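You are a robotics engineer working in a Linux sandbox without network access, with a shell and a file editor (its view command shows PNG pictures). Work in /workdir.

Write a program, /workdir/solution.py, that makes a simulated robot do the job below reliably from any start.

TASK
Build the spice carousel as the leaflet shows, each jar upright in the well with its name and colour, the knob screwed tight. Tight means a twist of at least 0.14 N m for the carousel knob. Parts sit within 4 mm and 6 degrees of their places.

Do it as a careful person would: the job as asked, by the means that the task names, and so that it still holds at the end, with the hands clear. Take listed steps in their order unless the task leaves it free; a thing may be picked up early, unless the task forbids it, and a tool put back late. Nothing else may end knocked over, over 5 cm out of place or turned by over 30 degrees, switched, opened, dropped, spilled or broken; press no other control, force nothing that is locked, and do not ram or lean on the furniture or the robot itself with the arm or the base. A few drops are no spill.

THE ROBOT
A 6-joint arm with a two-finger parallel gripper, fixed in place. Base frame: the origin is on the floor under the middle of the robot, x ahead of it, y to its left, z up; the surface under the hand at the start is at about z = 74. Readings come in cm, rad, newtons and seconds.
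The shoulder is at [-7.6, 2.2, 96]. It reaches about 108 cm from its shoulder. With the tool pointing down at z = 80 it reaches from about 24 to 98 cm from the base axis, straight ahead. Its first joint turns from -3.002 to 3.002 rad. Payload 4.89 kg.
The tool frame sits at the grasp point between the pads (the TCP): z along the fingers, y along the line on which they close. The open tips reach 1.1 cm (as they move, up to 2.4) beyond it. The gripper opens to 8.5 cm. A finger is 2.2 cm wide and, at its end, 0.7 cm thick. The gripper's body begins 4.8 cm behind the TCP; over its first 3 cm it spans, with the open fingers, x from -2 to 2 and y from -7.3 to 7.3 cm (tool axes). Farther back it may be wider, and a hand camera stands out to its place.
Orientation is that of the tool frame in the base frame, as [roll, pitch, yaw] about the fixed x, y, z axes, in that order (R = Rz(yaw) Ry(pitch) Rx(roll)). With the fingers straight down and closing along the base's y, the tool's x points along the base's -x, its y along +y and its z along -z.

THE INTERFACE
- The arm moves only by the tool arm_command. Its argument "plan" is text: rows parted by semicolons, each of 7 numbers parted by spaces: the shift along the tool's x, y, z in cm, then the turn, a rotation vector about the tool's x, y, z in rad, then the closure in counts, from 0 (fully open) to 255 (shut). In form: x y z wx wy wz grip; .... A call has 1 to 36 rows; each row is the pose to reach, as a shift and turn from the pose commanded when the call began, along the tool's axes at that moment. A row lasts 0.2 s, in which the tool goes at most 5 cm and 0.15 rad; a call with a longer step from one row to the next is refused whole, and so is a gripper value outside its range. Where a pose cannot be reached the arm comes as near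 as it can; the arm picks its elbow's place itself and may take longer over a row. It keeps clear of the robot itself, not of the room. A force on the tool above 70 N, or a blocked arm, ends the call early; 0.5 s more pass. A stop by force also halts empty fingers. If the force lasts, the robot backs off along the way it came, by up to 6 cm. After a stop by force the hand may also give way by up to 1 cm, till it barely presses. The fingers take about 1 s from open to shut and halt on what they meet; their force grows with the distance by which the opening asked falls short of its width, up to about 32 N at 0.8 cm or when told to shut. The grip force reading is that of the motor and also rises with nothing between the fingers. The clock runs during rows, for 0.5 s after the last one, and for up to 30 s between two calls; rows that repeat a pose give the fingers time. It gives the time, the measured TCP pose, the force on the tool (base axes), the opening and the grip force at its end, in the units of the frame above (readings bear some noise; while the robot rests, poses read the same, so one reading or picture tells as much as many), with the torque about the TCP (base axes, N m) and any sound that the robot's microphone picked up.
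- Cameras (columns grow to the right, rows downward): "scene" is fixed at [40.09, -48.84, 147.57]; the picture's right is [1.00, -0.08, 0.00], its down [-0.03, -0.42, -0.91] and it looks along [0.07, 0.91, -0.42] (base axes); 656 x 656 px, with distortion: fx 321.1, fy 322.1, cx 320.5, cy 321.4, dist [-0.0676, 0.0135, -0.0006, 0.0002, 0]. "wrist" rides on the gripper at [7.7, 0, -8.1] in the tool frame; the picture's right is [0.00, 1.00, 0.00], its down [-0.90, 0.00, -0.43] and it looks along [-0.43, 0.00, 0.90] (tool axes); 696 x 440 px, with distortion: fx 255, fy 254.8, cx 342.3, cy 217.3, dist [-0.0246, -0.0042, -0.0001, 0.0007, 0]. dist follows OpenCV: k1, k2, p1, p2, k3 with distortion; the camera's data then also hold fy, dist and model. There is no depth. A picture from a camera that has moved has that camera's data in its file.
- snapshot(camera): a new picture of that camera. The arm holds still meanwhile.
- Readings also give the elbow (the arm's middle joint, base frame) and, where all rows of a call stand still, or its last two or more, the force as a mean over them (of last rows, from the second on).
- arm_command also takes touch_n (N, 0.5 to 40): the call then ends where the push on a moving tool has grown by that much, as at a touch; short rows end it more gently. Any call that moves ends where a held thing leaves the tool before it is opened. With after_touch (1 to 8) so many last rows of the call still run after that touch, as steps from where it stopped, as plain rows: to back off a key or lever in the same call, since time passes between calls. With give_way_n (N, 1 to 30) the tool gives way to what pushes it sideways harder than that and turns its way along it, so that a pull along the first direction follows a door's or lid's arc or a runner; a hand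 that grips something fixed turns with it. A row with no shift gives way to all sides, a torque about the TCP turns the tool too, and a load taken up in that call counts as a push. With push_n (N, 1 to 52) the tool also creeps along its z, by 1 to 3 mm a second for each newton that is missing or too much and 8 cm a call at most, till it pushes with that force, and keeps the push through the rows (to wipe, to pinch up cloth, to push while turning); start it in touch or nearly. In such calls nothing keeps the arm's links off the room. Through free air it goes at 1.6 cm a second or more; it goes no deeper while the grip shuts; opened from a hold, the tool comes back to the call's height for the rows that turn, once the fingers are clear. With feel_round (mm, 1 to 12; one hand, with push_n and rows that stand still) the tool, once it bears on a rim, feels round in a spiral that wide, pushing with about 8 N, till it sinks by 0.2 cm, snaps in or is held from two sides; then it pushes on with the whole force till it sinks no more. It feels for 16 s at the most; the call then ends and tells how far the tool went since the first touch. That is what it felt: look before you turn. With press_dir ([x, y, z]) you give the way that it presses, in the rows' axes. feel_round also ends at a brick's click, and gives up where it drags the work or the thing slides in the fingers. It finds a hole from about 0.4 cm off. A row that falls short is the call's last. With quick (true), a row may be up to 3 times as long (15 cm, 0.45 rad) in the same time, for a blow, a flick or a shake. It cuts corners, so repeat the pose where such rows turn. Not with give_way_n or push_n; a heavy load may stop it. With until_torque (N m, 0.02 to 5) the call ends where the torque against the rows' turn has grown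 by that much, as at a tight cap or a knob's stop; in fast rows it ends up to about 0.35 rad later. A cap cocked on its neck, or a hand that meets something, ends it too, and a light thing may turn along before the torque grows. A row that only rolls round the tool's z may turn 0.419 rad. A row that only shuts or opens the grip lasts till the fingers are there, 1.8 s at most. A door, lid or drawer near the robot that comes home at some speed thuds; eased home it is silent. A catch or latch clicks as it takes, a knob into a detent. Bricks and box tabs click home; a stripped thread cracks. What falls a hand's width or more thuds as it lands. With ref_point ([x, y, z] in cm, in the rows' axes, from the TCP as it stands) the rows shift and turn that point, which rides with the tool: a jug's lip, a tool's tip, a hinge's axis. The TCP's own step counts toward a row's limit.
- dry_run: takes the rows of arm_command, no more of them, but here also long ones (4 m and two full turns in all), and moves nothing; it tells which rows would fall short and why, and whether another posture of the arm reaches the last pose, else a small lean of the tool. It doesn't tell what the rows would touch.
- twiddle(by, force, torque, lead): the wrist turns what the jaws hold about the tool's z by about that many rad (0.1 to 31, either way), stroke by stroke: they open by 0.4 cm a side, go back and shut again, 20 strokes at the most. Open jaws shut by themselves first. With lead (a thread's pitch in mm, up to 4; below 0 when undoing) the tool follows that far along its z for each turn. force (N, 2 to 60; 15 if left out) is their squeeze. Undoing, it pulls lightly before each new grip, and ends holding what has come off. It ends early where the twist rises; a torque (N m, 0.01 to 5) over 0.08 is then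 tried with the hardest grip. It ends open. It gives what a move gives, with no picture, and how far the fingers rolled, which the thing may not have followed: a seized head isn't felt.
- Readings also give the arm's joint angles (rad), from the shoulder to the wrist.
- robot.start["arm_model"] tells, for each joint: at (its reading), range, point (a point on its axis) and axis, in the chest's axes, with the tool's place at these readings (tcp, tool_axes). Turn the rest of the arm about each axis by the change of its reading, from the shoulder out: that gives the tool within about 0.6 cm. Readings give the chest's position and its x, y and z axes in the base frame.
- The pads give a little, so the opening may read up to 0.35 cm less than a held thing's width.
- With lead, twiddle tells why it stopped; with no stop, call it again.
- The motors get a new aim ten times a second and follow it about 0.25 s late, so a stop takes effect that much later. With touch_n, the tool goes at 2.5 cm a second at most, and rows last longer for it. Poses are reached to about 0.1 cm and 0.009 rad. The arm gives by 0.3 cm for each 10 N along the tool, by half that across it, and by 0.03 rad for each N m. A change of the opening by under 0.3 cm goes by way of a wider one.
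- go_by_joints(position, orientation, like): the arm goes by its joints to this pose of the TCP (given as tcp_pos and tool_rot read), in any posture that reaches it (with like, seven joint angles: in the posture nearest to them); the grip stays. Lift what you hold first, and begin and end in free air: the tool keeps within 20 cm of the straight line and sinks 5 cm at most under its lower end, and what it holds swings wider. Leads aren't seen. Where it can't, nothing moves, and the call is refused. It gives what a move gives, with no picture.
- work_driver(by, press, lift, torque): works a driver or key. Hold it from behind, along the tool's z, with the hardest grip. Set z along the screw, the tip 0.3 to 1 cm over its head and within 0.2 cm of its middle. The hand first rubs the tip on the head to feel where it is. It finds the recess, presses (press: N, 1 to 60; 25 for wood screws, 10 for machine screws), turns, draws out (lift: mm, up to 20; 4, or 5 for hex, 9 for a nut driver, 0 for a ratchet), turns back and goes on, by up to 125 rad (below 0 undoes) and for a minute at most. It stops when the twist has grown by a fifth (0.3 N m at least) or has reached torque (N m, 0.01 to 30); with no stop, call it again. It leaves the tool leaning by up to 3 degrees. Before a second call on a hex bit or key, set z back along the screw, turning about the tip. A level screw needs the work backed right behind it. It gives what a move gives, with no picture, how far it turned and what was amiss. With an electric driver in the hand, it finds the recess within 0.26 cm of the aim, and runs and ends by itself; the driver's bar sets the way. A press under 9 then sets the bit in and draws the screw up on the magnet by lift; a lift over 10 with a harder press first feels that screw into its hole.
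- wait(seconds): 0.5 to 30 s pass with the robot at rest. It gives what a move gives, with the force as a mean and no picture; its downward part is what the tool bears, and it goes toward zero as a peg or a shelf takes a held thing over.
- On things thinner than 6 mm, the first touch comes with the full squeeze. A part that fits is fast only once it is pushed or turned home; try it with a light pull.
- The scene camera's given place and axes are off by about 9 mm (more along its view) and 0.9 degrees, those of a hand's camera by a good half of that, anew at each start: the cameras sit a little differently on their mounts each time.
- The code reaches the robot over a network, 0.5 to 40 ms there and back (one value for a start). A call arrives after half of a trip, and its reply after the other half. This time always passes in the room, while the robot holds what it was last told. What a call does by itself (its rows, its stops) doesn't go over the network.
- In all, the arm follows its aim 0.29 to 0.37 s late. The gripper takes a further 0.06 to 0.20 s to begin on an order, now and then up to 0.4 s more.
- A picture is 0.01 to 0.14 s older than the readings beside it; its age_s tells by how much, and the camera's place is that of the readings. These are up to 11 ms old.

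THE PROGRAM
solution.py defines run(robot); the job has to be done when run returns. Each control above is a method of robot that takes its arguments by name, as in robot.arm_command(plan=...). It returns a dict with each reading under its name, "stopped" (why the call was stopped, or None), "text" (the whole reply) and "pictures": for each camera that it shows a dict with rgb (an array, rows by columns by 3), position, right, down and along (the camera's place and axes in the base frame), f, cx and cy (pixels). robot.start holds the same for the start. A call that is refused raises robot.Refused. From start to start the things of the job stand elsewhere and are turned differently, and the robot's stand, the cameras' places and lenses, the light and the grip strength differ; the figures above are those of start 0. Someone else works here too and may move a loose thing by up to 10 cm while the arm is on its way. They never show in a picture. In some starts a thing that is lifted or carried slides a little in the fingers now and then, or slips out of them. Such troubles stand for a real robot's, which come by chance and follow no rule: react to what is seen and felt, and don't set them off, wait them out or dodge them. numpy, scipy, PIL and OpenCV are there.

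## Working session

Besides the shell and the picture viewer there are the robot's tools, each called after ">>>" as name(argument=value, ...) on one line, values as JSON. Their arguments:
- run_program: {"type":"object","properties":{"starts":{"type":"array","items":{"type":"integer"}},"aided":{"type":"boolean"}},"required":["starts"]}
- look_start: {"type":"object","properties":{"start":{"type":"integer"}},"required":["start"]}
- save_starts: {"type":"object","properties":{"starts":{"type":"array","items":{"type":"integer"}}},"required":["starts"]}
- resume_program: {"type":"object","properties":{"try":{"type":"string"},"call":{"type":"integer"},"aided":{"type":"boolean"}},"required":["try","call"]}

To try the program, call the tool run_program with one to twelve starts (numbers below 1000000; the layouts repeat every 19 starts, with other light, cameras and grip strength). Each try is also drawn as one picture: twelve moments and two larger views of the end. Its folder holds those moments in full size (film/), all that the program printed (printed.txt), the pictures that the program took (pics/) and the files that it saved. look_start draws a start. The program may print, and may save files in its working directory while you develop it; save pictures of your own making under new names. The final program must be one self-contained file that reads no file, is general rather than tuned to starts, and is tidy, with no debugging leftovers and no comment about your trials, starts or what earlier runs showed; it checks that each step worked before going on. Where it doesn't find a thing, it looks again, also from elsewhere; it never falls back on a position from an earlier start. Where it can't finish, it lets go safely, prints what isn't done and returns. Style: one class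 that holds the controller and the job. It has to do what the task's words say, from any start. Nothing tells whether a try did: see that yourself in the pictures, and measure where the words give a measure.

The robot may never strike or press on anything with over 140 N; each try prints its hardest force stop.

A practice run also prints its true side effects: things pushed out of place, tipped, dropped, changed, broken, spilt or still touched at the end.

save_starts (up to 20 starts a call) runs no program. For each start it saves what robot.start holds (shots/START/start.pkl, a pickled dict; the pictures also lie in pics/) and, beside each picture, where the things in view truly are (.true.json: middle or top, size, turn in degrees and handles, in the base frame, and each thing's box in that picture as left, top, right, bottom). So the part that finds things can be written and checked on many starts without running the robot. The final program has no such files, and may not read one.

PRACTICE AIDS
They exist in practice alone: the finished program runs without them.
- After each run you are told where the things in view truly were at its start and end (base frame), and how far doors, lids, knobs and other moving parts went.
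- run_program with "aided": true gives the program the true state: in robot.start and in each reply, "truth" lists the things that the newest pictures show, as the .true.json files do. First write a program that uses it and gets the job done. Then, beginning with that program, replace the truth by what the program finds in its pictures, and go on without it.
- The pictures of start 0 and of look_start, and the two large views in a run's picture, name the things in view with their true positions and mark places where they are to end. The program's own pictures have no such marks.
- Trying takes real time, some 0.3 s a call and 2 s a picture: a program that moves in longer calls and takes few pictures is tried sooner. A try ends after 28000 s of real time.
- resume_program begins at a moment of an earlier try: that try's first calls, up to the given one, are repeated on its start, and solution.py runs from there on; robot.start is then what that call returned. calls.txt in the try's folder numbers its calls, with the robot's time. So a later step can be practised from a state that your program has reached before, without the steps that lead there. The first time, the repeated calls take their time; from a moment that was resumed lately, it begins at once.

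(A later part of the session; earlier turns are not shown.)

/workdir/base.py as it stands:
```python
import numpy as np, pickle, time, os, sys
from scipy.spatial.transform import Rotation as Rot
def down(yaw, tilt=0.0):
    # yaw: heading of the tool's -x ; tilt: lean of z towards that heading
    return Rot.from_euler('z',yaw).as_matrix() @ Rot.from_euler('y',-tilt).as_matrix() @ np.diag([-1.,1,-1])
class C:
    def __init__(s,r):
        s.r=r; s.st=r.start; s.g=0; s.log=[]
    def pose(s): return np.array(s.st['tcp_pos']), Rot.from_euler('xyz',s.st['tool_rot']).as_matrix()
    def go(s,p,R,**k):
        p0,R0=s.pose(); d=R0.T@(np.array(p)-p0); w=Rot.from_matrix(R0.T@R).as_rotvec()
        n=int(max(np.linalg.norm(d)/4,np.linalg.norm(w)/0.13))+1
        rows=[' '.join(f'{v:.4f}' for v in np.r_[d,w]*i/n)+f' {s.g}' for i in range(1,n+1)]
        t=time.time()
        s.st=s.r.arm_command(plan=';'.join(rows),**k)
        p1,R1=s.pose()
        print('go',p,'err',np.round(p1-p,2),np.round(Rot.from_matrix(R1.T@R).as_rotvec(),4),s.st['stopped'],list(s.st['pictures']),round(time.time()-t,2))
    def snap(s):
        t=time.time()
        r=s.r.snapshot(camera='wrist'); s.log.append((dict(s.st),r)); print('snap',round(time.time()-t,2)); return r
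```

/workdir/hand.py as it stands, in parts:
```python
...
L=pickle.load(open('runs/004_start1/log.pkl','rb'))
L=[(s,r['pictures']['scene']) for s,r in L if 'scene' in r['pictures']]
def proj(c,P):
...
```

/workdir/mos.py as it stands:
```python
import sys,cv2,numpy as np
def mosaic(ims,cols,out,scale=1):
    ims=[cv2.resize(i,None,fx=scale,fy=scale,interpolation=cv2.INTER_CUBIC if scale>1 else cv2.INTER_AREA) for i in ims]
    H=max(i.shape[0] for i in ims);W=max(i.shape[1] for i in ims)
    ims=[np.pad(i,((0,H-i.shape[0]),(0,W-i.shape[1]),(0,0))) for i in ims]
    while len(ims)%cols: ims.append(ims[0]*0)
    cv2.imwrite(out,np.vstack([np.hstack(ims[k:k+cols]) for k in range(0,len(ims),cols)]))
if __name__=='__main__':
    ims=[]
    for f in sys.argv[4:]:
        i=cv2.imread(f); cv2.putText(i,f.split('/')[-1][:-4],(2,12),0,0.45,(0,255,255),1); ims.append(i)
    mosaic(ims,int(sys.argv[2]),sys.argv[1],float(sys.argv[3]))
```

View /workdir/pics/a.png

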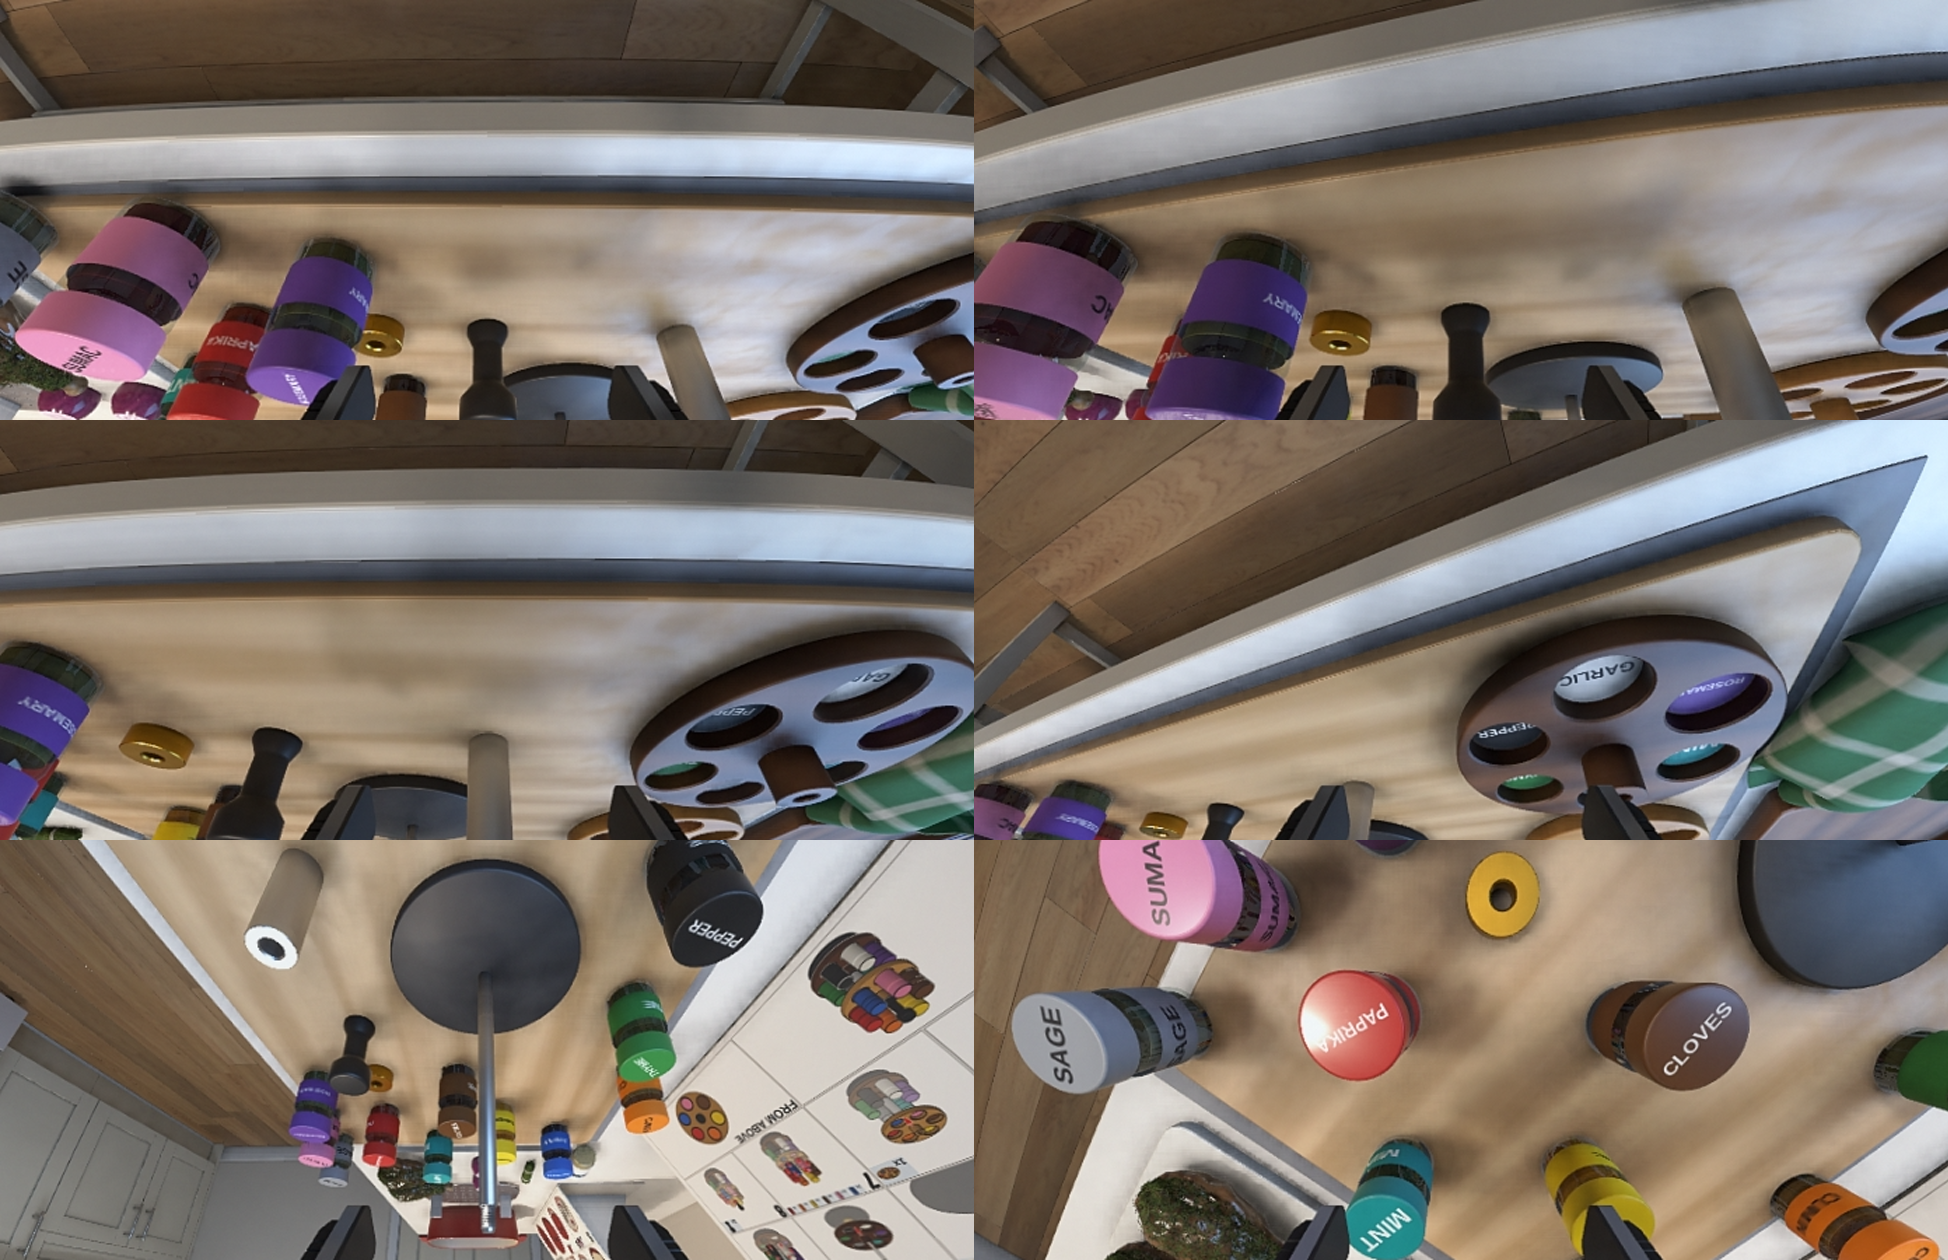

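```bash
cd /workdir; cat > dv.py <<'E'
import pickle,numpy as np,cv2,itertools,time
from types import SimpleNamespace as NS
from scipy.spatial.transform import Rotation as Rot
from scipy.optimize import least_squares
from mos import mosaic
np.set_printoptions(precision=3,suppress=True,linewidth=150)
def mk(s,c):
    R=Rot.from_matrix(np.array([c['right'],c['down'],c['along']]).T).as_matrix()
    return NS(rgb=c['rgb'],p0=c['position'],R0=R,p=c['position'],R=R,K=np.array([[c['f'],0,c['cx']],[0,c['fy'],c['cy']],[0,0,1]]),dist=c['dist'],s=s)
def proj(v,P):
    q=(P-v.p)@v.R;z=np.maximum(q[...,2],.1);x=np.clip(q[...,0]/z,-1.8,1.8);y=np.clip(q[...,1]/z,-1.2,1.2);k=v.dist;r=x*x+y*y;d=1+k[0]*r+k[1]*r*r
    return np.stack([v.K[0,0]*(x*d+2*k[2]*x*y+k[3]*(r+2*x*x))+v.K[0,2],v.K[1,1]*(y*d+k[2]*(r+2*y*y)+2*k[3]*x*y)+v.K[1,2]],-1)
def calib(V):
    sift=cv2.SIFT_create(contrastThreshold=0.02,enable_precise_upscale=True);F=[]
    for v in V:
        m=np.zeros((440,696),'u1');m[:245]=255
        k,d=sift.detectAndCompute(cv2.cvtColor(v.rgb,cv2.COLOR_RGB2GRAY),m)
        n=cv2.undistortPointsIter(np.array([x.pt for x in k])[:,None],v.K,v.dist,None,None,(3,30,1e-6))[:,0];n=np.c_[n,np.ones(len(n))]
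        F.append((n/np.linalg.norm(n,axis=1)[:,None],d))
    R0=np.array([v.R0 for v in V]);p0=np.array([v.p0 for v in V])
    def res(x,i,j,a,b):
        R=R0@Rot.from_rotvec(x[3:6]).as_matrix();p=p0+R0@x[:3]
        d=np.einsum('nij,nj->ni',R[i],a);e=np.einsum('nij,nj->ni',R[j],b);t=p[j]-p[i];n1=np.cross(t,d);n2=np.cross(t,e)
        return 255*(n1*e).sum(1)/np.sqrt((n1**2).sum(1)+(n2**2).sum(1))
    M=[]
    for i,j in itertools.combinations(range(len(V)),2):
        for a,b in cv2.BFMatcher().knnMatch(F[i][1],F[j][1],k=2):
            if a.distance<.65*b.distance: M.append((i,j,F[i][0][a.queryIdx],F[j][0][a.trainIdx]))
    M=[np.array(x) for x in zip(*M)];ok=abs(res(np.zeros(6),*M))<10;M=[m[ok] for m in M]
    r=least_squares(res,np.zeros(6),args=M,loss='soft_l1',f_scale=.5,x_scale='jac');r=least_squares(res,r.x,args=M,loss='cauchy',f_scale=.3,x_scale='jac')
    print(r.x,len(r.fun),np.median(abs(r.fun)))
    for v in V: v.R=v.R0@Rot.from_rotvec(r.x[3:]).as_matrix();v.p=v.p0+v.R0@r.x[:3]
E
cat > prof.py <<'E'
from dv import *
L=pickle.load(open('runs/006_start1/log.pkl','rb'))
V=[mk(s,r['pictures']['wrist']) for s,r in L]; calib(V); pickle.dump(V,open('V1.pkl','wb'))
def side(v,c,w,h,k,z0=-1):
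    c=np.array([*c,75.3]);d=c-v.p;t=np.array([d[1],-d[0],0]);t/=np.linalg.norm(t)
    a,z=np.meshgrid(np.arange(-w,w,1/k),np.arange(h,z0,-1/k))
    im=cv2.remap(v.rgb[...,::-1],proj(v,c+a[...,None]*t+z[...,None]*[0,0,1]).astype('f4'),None,cv2.INTER_CUBIC)
    im=(255*(im/255)**.7).astype('u1')
    for g in range(-w,w+1): 
        for z in range(z0,h+1): cv2.circle(im,((g+w)*k,(h-z)*k),1,(0,255,0),-1); cv2.putText(im,str(z),(0,(h-z)*k),0,.4,(0,0,255))
    print('elev',np.degrees(np.arctan2(-d[2]-z0,np.hypot(*d[:2]))),np.degrees(np.arctan2(-d[2]-h,np.hypot(*d[:2]))))
    return im
mosaic([side(V[13],(52.8,40),3,9,50),side(V[11],(52.8,40),3,9,50),side(V[10],(68,30.8),3,9,50),side(V[10],(39.8,40.5),3,9,50),side(V[16],(22.5,39.5),3,9,50),side(V[27],(46.1,51.5),3,22,50,12)],6,'pics/a.png')
E
python3 prof.py
```

```text
[-0.315  0.166 -1.143  0.008 -0.008  0.002] 2972 0.20713989749228068
elev 28.588185088194358 5.857545445335379
elev 33.57483836488993 4.507428760147167
elev 28.67475939202952 2.215725339614319
elev 27.084586594843007 2.071930711073345
elev 34.26088127542678 9.034642106152772
elev 65.2069925790657 49.7663690884531
```

View /workdir/pics/a.png

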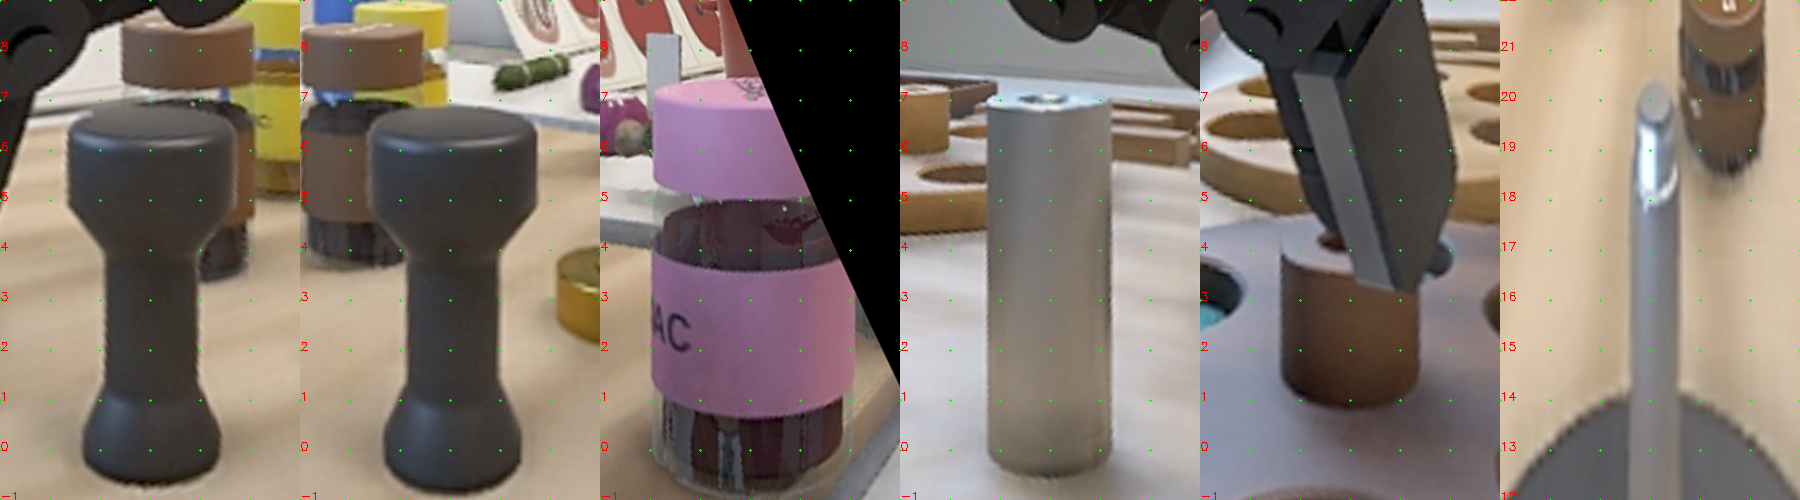

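```bash
cd /workdir; cat > rings.py <<'E'
from dv import *
from scipy.optimize import minimize
from scipy.ndimage import maximum_filter
V=pickle.load(open('V1.pkl','rb'))
for v in V: v.f=cv2.GaussianBlur(v.rgb.astype('f4'),(0,0),.6)
A=np.linspace(0,2*np.pi,48,endpoint=False);U=np.c_[np.cos(A),np.sin(A),0*A];T=np.c_[-np.sin(A),np.cos(A),0*A]
def sc(c,r,h,Vs):
    P=np.array([*c,75.3])+np.atleast_1d(r)[:,None,None]*U+np.atleast_1d(h)[:,None,None]*[0,0,1];s=0;n=0
    for v in Vs:
        uv=proj(v,P);t=proj(v,P+.01*T)-uv;t/=np.linalg.norm(t,axis=-1,keepdims=True)+1e-9;nn=t[...,::-1]*[1,-1]
        ok=(uv[...,0]>2)&(uv[...,0]<693)&(uv[...,1]>2)&(uv[...,1]<255)
        g=np.linalg.norm(cv2.remap(v.f,(uv+.5*nn).astype('f4'),None,2)-cv2.remap(v.f,(uv-.5*nn).astype('f4'),None,2),axis=-1)
        s=s+(np.sqrt(g)*ok).sum(1);n=n+ok.sum(1)
    return s/(n+1)
def go(name,c,rr,hh,n=4):
    Vs=[v for v in V if np.linalg.norm(v.p-[*c,76])<32 and np.hypot(*(v.p[:2]-c))<1.2*(v.p[2]-75.3-hh[0])]
    r,h=np.meshgrid(np.arange(*rr,.04),np.arange(*hh,.08));S=sc(c,r.ravel(),h.ravel(),Vs).reshape(r.shape)
    pk=np.argwhere(S==maximum_filter(S,5));pk=sorted(pk,key=lambda p:-S[tuple(p)])[:n]
    for p in pk:
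        p=tuple(p);x0=np.array([*c,r[p],h[p]]);o=minimize(lambda x:-sc(x[:2],x[2],x[3],Vs)[0],x0,method='Nelder-Mead',options=dict(initial_simplex=np.vstack([x0,x0+.04*np.eye(4)]),xatol=.003,fatol=.001))
        print(name,len(Vs),o.x,round(-o.fun,2))
go('foot',(46.1,51.5),(6,7.3),(-.5,2),3)
go('bear',(60.1,39.7),(.3,2),(-.5,2))
go('spacer',(39.8,40.5),(.3,1.6),(6,8),3)
go('knob',(52.8,40),(.8,2),(4.5,7.5),2)
go('jar',(68,38.6),(1.5,2.4),(-.5,8),5)
go('jar',(59.9,48.6),(1.5,2.4),(-.5,8),5)
for c in ((22.5,39.5),(22.6,58.9)):
  go('rim',c,(7.8,9),(-.5,2.5),2)
  go('hub',c,(.3,1.8),(1,5),3)
  for a in (29,149,269): go('well',np.array(c)+5.6*np.array([np.cos(np.radians(a)),np.sin(np.radians(a))]),(1.5,2.6),(-.3,2.2),2)
E
python3 rings.py
cp base.py solution.py; cat >> solution.py <<'E'

def run(robot):
    import builtins
    pr=builtins.print; builtins.print=lambda *a:None
    c=C(robot)
    p,R=c.pose(); c.go([p[0],p[1],120],R)
    a0=np.arctan2(p[1],p[0]-6)
    A=np.linspace(-1.2,1.2,7)
    if a0>0:A=A[::-1]
    for a in A:
        c.go([6+56*np.cos(a),56*np.sin(a),126],down(a+1.3,-.1)); c.snap()
    builtins.print=pr
    pickle.dump(c.log,open('log.pkl','wb'))
E
```

```text
foot 14 [46.076 51.425  6.76   1.171] 6.53
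foot 14 [46.145 51.466  6.882  0.396] 4.81
bear 10 [60.107 39.71   0.651  1.386] 6.47
bear 10 [60.126 39.718  1.649  1.375] 6.13
bear 10 [60.104 39.724  1.748  0.156] 4.31
bear 10 [60.118 39.693  0.505  0.391] 3.63
spacer 11 [39.819 40.477  0.647  6.997] 10.2
spacer 11 [39.82  40.486  1.197  6.987] 8.05
spacer 11 [39.806 40.496  0.917  6.499] 5.55
knob 10 [52.808 39.961  1.693  6.354] 7.44
knob 10 [52.798 39.955  1.714  5.054] 4.28
jar 8 [67.999 38.541  1.984  7.119] 6.53
jar 8 [67.969 38.538  2.024  4.19 ] 4.21
jar 8 [68.009 38.533  2.006  5.463] 4.01
jar 8 [68.039 38.546  2.059  1.568] 3.93
jar 8 [67.973 38.563  2.058  3.192] 3.76
jar 7 [59.877 48.601  1.978  7.12 ] 6.4
jar 7 [59.877 48.624  2.057  4.249] 4.64
jar 7 [59.877 48.603  2.006  5.468] 4.04
jar 7 [59.881 48.608  2.044  1.595] 3.78
jar 7 [59.915 48.551  1.846  0.355] 3.79
rim 12 [22.504 39.453  8.357  1.513] 5.98
rim 12 [22.504 39.449  8.377  0.074] 3.42
hub 11 [22.472 39.472  0.626  4.144] 6.52
hub 11 [22.49  39.483  1.375  4.121] 4.55
hub 11 [22.506 39.5    0.472  4.929] 4.04
well 13 [27.433 42.265  2.143  1.401] 5.5
well 13 [27.476 42.248  1.926  0.613] 3.69
well 10 [17.57  42.371  2.186  1.578] 5.56
well 10 [17.767 42.111  1.865  1.341] 4.29
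well 13 [22.455 33.767  1.988  0.435] 6.3
well 13 [22.454 33.769  1.99   0.443] 6.29
rim 9 [22.643 58.876  8.362  1.485] 5.14
rim 9 [22.495 59.268  8.81   1.672] 3.68
hub 9 [22.624 58.858  0.636  4.127] 8.58
hub 9 [22.645 58.818  1.365  4.149] 6.47
hub 9 [22.63  59.063  0.455  3.081] 5.37
well 8 [27.551 61.576  2.131  1.564] 7.0
well 8 [27.536 61.511  1.683  0.907] 3.75
well 8 [17.725 61.742  2.204  1.562] 6.74
well 8 [17.911 61.715  1.64   2.098] 4.34
well 9 [22.544 53.177  2.163  1.502] 6.49
well 9 [22.513 53.314  1.578  2.107] 4.34
```

>>> run_program(starts=[4,6,11,16], aided=true)

```text
start 4: the program ran to its end; ended at 16 s after 15 calls; force stops 0; side effects: none; picture: runs/007_start4/film.png
truly, at the start (base frame, cm): carousel foot middle [80.9, 37.2, 85.3], turned 141.0 degrees; brass bearing middle [77.3, 15.6, 76.0], turned -109.0 degrees; spacer tube middle [63.4, 11.2, 78.8], turned 156.0 degrees; thyme jar middle [101.0, 14.4, 78.9], turned 98.0 degrees; sage jar middle [70.1, 21.1, 78.9], turned -60.0 degrees; mint jar middle [97.8, 26.9, 78.9], turned -151.0 degrees; rosemary jar middle [83.5, 22.4, 78.9], turned 112.0 degrees; garlic jar middle [73.8, 2.7, 78.9], turned -53.0 degrees; pepper jar middle [56.5, 17.5, 78.9], turned -112.0 degrees; walnut tier middle [51.1, 33.4, 77.4], turned -45.0 degrees; paprika jar middle [92.7, 21.6, 78.9], turned 60.0 degrees; cumin jar middle [93.8, 4.3, 78.9], turned 128.0 degrees; turmeric jar middle [86.3, -9.5, 78.9], turned -67.0 degrees; cloves jar middle [109.2, 13.2, 77.3], turned -152.0 degrees; sumac jar middle [105.4, 19.7, 78.9], turned 125.0 degrees; juniper jar middle [89.4, 27.2, 78.9], turned -57.0 degrees
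truly, at the end (base frame, cm): carousel foot middle [80.9, 37.2, 85.3], turned 141.0 degrees; brass bearing middle [77.3, 15.6, 76.0], turned -109.0 degrees; spacer tube middle [63.4, 11.2, 78.8], turned 156.0 degrees; thyme jar middle [101.0, 14.4, 78.9], turned 98.0 degrees; sage jar middle [70.1, 21.1, 78.9], turned -60.0 degrees; mint jar middle [97.8, 26.9, 78.9], turned -151.0 degrees; rosemary jar middle [83.5, 22.4, 78.9], turned 112.0 degrees; garlic jar middle [73.8, 2.7, 78.9], turned -53.0 degrees; pepper jar middle [56.5, 17.5, 78.9], turned -112.0 degrees; walnut tier middle [51.1, 33.4, 77.4], turned -45.0 degrees; paprika jar middle [92.7, 21.6, 78.9], turned 60.0 degrees; cumin jar middle [93.8, 4.3, 78.9], turned 128.0 degrees; turmeric jar middle [86.3, -9.5, 78.9], turned -67.0 degrees; cloves jar middle [109.2, 13.2, 77.3], turned -152.0 degrees; sumac jar middle [105.4, 19.7, 78.9], turned 125.0 degrees; juniper jar middle [89.4, 27.2, 78.9], turned -57.0 degrees

start 6: the program ran to its end; ended at 18 s after 15 calls; force stops 0; side effects: none; picture: runs/007_start6/film.png
truly, at the start (base frame, cm): carousel foot middle [70.4, 18.3, 85.3], turned -98.0 degrees; brass bearing middle [84.8, 16.2, 75.5], turned 3.0 degrees; spacer tube middle [45.4, 4.5, 78.8], turned 91.0 degrees; thyme jar middle [57.4, -1.5, 78.9], turned 72.0 degrees; sage jar middle [82.6, 25.3, 78.9], turned -49.0 degrees; mint jar middle [60.1, -13.2, 78.9], turned 122.0 degrees; rosemary jar middle [48.0, 20.1, 78.9], turned 64.0 degrees; garlic jar middle [76.9, -3.3, 78.9], turned -5.0 degrees; pepper jar middle [71.6, -17.5, 77.2], turned -172.0 degrees; walnut tier middle [54.8, 42.5, 77.4], turned -90.0 degrees; paprika jar middle [49.2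, -5.6, 78.9], turned -55.0 degrees; cumin jar middle [59.0, 4.3, 78.9], turned 178.0 degrees; turmeric jar middle [88.2, -16.0, 76.0], turned 128.0 degrees; cloves jar middle [83.2, -4.0, 78.9], turned 42.0 degrees; sumac jar middle [56.5, 11.9, 78.9], turned -87.0 degrees; juniper jar middle [83.1, 8.0, 78.9], turned -108.0 degrees
truly, at the end (base frame, cm): carousel foot middle [70.4, 18.3, 85.3], turned -98.0 degrees; brass bearing middle [84.8, 16.2, 75.5], turned 3.0 degrees; spacer tube middle [45.4, 4.5, 78.8], turned 91.0 degrees; thyme jar middle [57.4, -1.5, 78.9], turned 72.0 degrees; sage jar middle [82.6, 25.3, 78.9], turned -49.0 degrees; mint jar middle [60.1, -13.2, 78.9], turned 122.0 degrees; rosemary jar middle [48.0, 20.1, 78.9], turned 64.0 degrees; garlic jar middle [76.9, -3.3, 78.9], turned -5.0 degrees; pepper jar middle [71.6, -17.5, 77.2], turned -172.0 degrees; walnut tier middle [54.8, 42.5, 77.4], turned -90.0 degrees; paprika jar middle [49.2, -5.6, 78.9], turned -55.0 degrees; cumin jar middle [59.0, 4.3, 78.9], turned 178.0 degrees; turmeric jar middle [88.2, -16.0, 76.0], turned 128.0 degrees; cloves jar middle [83.2, -4.0, 78.9], turned 42.0 degrees; sumac jar middle [56.5, 11.9, 78.9], turned -87.0 degrees; juniper jar middle [83.1, 8.0, 78.9], turned -108.0 degrees

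start 11: the program ran to its end; ended at 16 s after 15 calls; force stops 0; side effects: none; picture: runs/007_start11/film.png
truly, at the start (base frame, cm): carousel foot middle [69.5, -35.1, 85.3], turned 180.0 degrees; brass bearing middle [42.6, -25.2, 76.0], turned 114.0 degrees; spacer tube middle [64.3, -48.5, 78.8], turned -44.0 degrees; thyme jar middle [41.0, -74.9, 76.0], turned -10.0 degrees; sage jar middle [55.5, -28.9, 78.9], turned -25.0 degrees; mint jar middle [55.7, -64.7, 78.9], turned -97.0 degrees; rosemary jar middle [67.2, -56.9, 78.9], turned 172.0 degrees; garlic jar middle [78.2, -56.3, 78.9], turned 78.0 degrees; pepper jar middle [55.7, -50.5, 78.9], turned -97.0 degrees; walnut tier middle [49.8, -12.5, 77.4], turned -90.0 degrees; paprika jar middle [52.7, -57.1, 78.9], turned 51.0 degrees; cumin jar middle [80.8, -68.6, 76.0], turned -179.0 degrees; turmeric jar middle [48.9, -48.2, 78.9], turned 121.0 degrees; cloves jar middle [72.4, -46.7, 78.9], turned -30.0 degrees; sumac jar middle [51.0, -40.0, 78.9], turned 69.0 degrees; juniper jar middle [72.0, -68.0, 77.3], turned 0.0 degrees
truly, at the end (base frame, cm): carousel foot middle [69.5, -35.1, 85.3], turned 180.0 degrees; brass bearing middle [42.6, -25.2, 76.0], turned 114.0 degrees; spacer tube middle [64.3, -48.5, 78.8], turned -44.0 degrees; thyme jar middle [41.0, -74.9, 76.0], turned -10.0 degrees; sage jar middle [55.5, -28.9, 78.9], turned -25.0 degrees; mint jar middle [55.7, -64.7, 78.9], turned -97.0 degrees; rosemary jar middle [67.2, -56.9, 78.9], turned 172.0 degrees; garlic jar middle [78.2, -56.3, 78.9], turned 78.0 degrees; pepper jar middle [55.7, -50.5, 78.9], turned -97.0 degrees; walnut tier middle [49.8, -12.5, 77.4], turned -90.0 degrees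; paprika jar middle [52.7, -57.1, 78.9], turned 51.0 degrees; cumin jar middle [80.8, -68.6, 76.0], turned -179.0 degrees; turmeric jar middle [48.9, -48.2, 78.9], turned 121.0 degrees; cloves jar middle [72.4, -46.7, 78.9], turned -30.0 degrees; sumac jar middle [51.0, -40.0, 78.9], turned 69.0 degrees; juniper jar middle [72.0, -68.0, 77.3], turned 0.0 degrees

start 16: the program ran to its end; ended at 19 s after 15 calls; force stops 0; side effects: none; picture: runs/007_start16/film.png
truly, at the start (base frame, cm): carousel foot middle [53.3, 25.0, 85.3], turned -131.0 degrees; brass bearing middle [56.7, 43.0, 76.0], turned 73.0 degrees; spacer tube middle [42.4, 29.8, 78.8], turned 152.0 degrees; thyme jar middle [78.6, 8.6, 78.9], turned 49.0 degrees; sage jar middle [76.3, 15.6, 78.9], turned 63.0 degrees; mint jar middle [73.3, 23.2, 78.9], turned -149.0 degrees; rosemary jar middle [72.1, 43.0, 78.9], turned -147.0 degrees; garlic jar middle [58.8, 12.9, 78.9], turned -156.0 degrees; pepper jar middle [79.7, 31.3, 78.9], turned 51.0 degrees; walnut tier middle [37.0, 40.5, 77.4], turned -45.0 degrees; paprika jar middle [91.9, 12.8, 78.8], turned -111.0 degrees; cumin jar middle [100.9, 16.7, 76.0], turned 53.0 degrees; turmeric jar middle [70.4, -2.2, 78.9], turned -50.0 degrees; cloves jar middle [63.1, 2.5, 78.9], turned -67.0 degrees; sumac jar middle [67.0, 17.5, 78.9], turned 75.0 degrees; juniper jar middle [86.3, 27.3, 78.9], turned 36.0 degrees
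truly, at the end (base frame, cm): carousel foot middle [53.3, 25.0, 85.3], turned -131.0 degrees; brass bearing middle [56.7, 43.0, 76.0], turned 73.0 degrees; spacer tube middle [42.4, 29.8, 78.8], turned 152.0 degrees; thyme jar middle [78.6, 8.6, 78.9], turned 49.0 degrees; sage jar middle [76.3, 15.6, 78.9], turned 63.0 degrees; mint jar middle [73.3, 23.2, 78.9], turned -149.0 degrees; rosemary jar middle [72.1, 43.0, 78.9], turned -147.0 degrees; garlic jar middle [58.8, 12.9, 78.9], turned -156.0 degrees; pepper jar middle [79.7, 31.3, 78.9], turned 51.0 degrees; walnut tier middle [37.0, 40.5, 77.4], turned -45.0 degrees; turmeric jar middle [70.4, -2.2, 78.9], turned -50.0 degrees; cloves jar middle [63.1, 2.5, 78.9], turned -67.0 degrees; sumac jar middle [67.0, 17.5, 78.9], turned 75.0 degrees; juniper jar middle [86.3, 27.3, 78.9], turned 36.0 degrees; bamboo tier middle [50.7, 54.2, 77.4], turned -45.0 degrees; carousel knob middle [74.2, 4.7, 78.6], turned 30.0 degrees
```

```bash
cd /workdir
cat > ortho.py <<'E'
from dv import *
out=[]
for s in (4,6,11,16):
    V=[mk(s,r['pictures']['wrist']) for s,r in pickle.load(open(f'runs/007_start{s}/log.pkl','rb'))]
    calib(V)
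    x,y=np.meshgrid(np.arange(0,130,.3),np.arange(100,-100,-.3));P=np.stack([x,y,0*x+75.3],-1)
    a=0;w=0
    for v in V:
        uv=proj(v,P).astype('f4');ok=(uv[...,0]>2)&(uv[...,0]<693)&(uv[...,1]>2)&(uv[...,1]<245)
        k=(ok/np.linalg.norm(P-v.p,axis=-1)**8)[...,None];a=a+k*cv2.remap(v.rgb[...,::-1],uv,None,1);w=w+k
    out.append((a/(w+1e-30)).astype('u1'))
mosaic(out,4,'pics/a.png')
E
python3 ortho.py
```

```text
[ 1.753  0.233 12.524  0.01   0.025 -0.062] 158 0.23488118092266863
[-3.913  0.377 14.013 -0.009  0.021 -0.065] 190 0.2802127281953122
[-2.245 -0.748  2.377  0.001  0.005  0.002] 257 0.2464545356227897
[-0.299  0.056 -5.328  0.007  0.006  0.038] 189 0.25709757430359065
```

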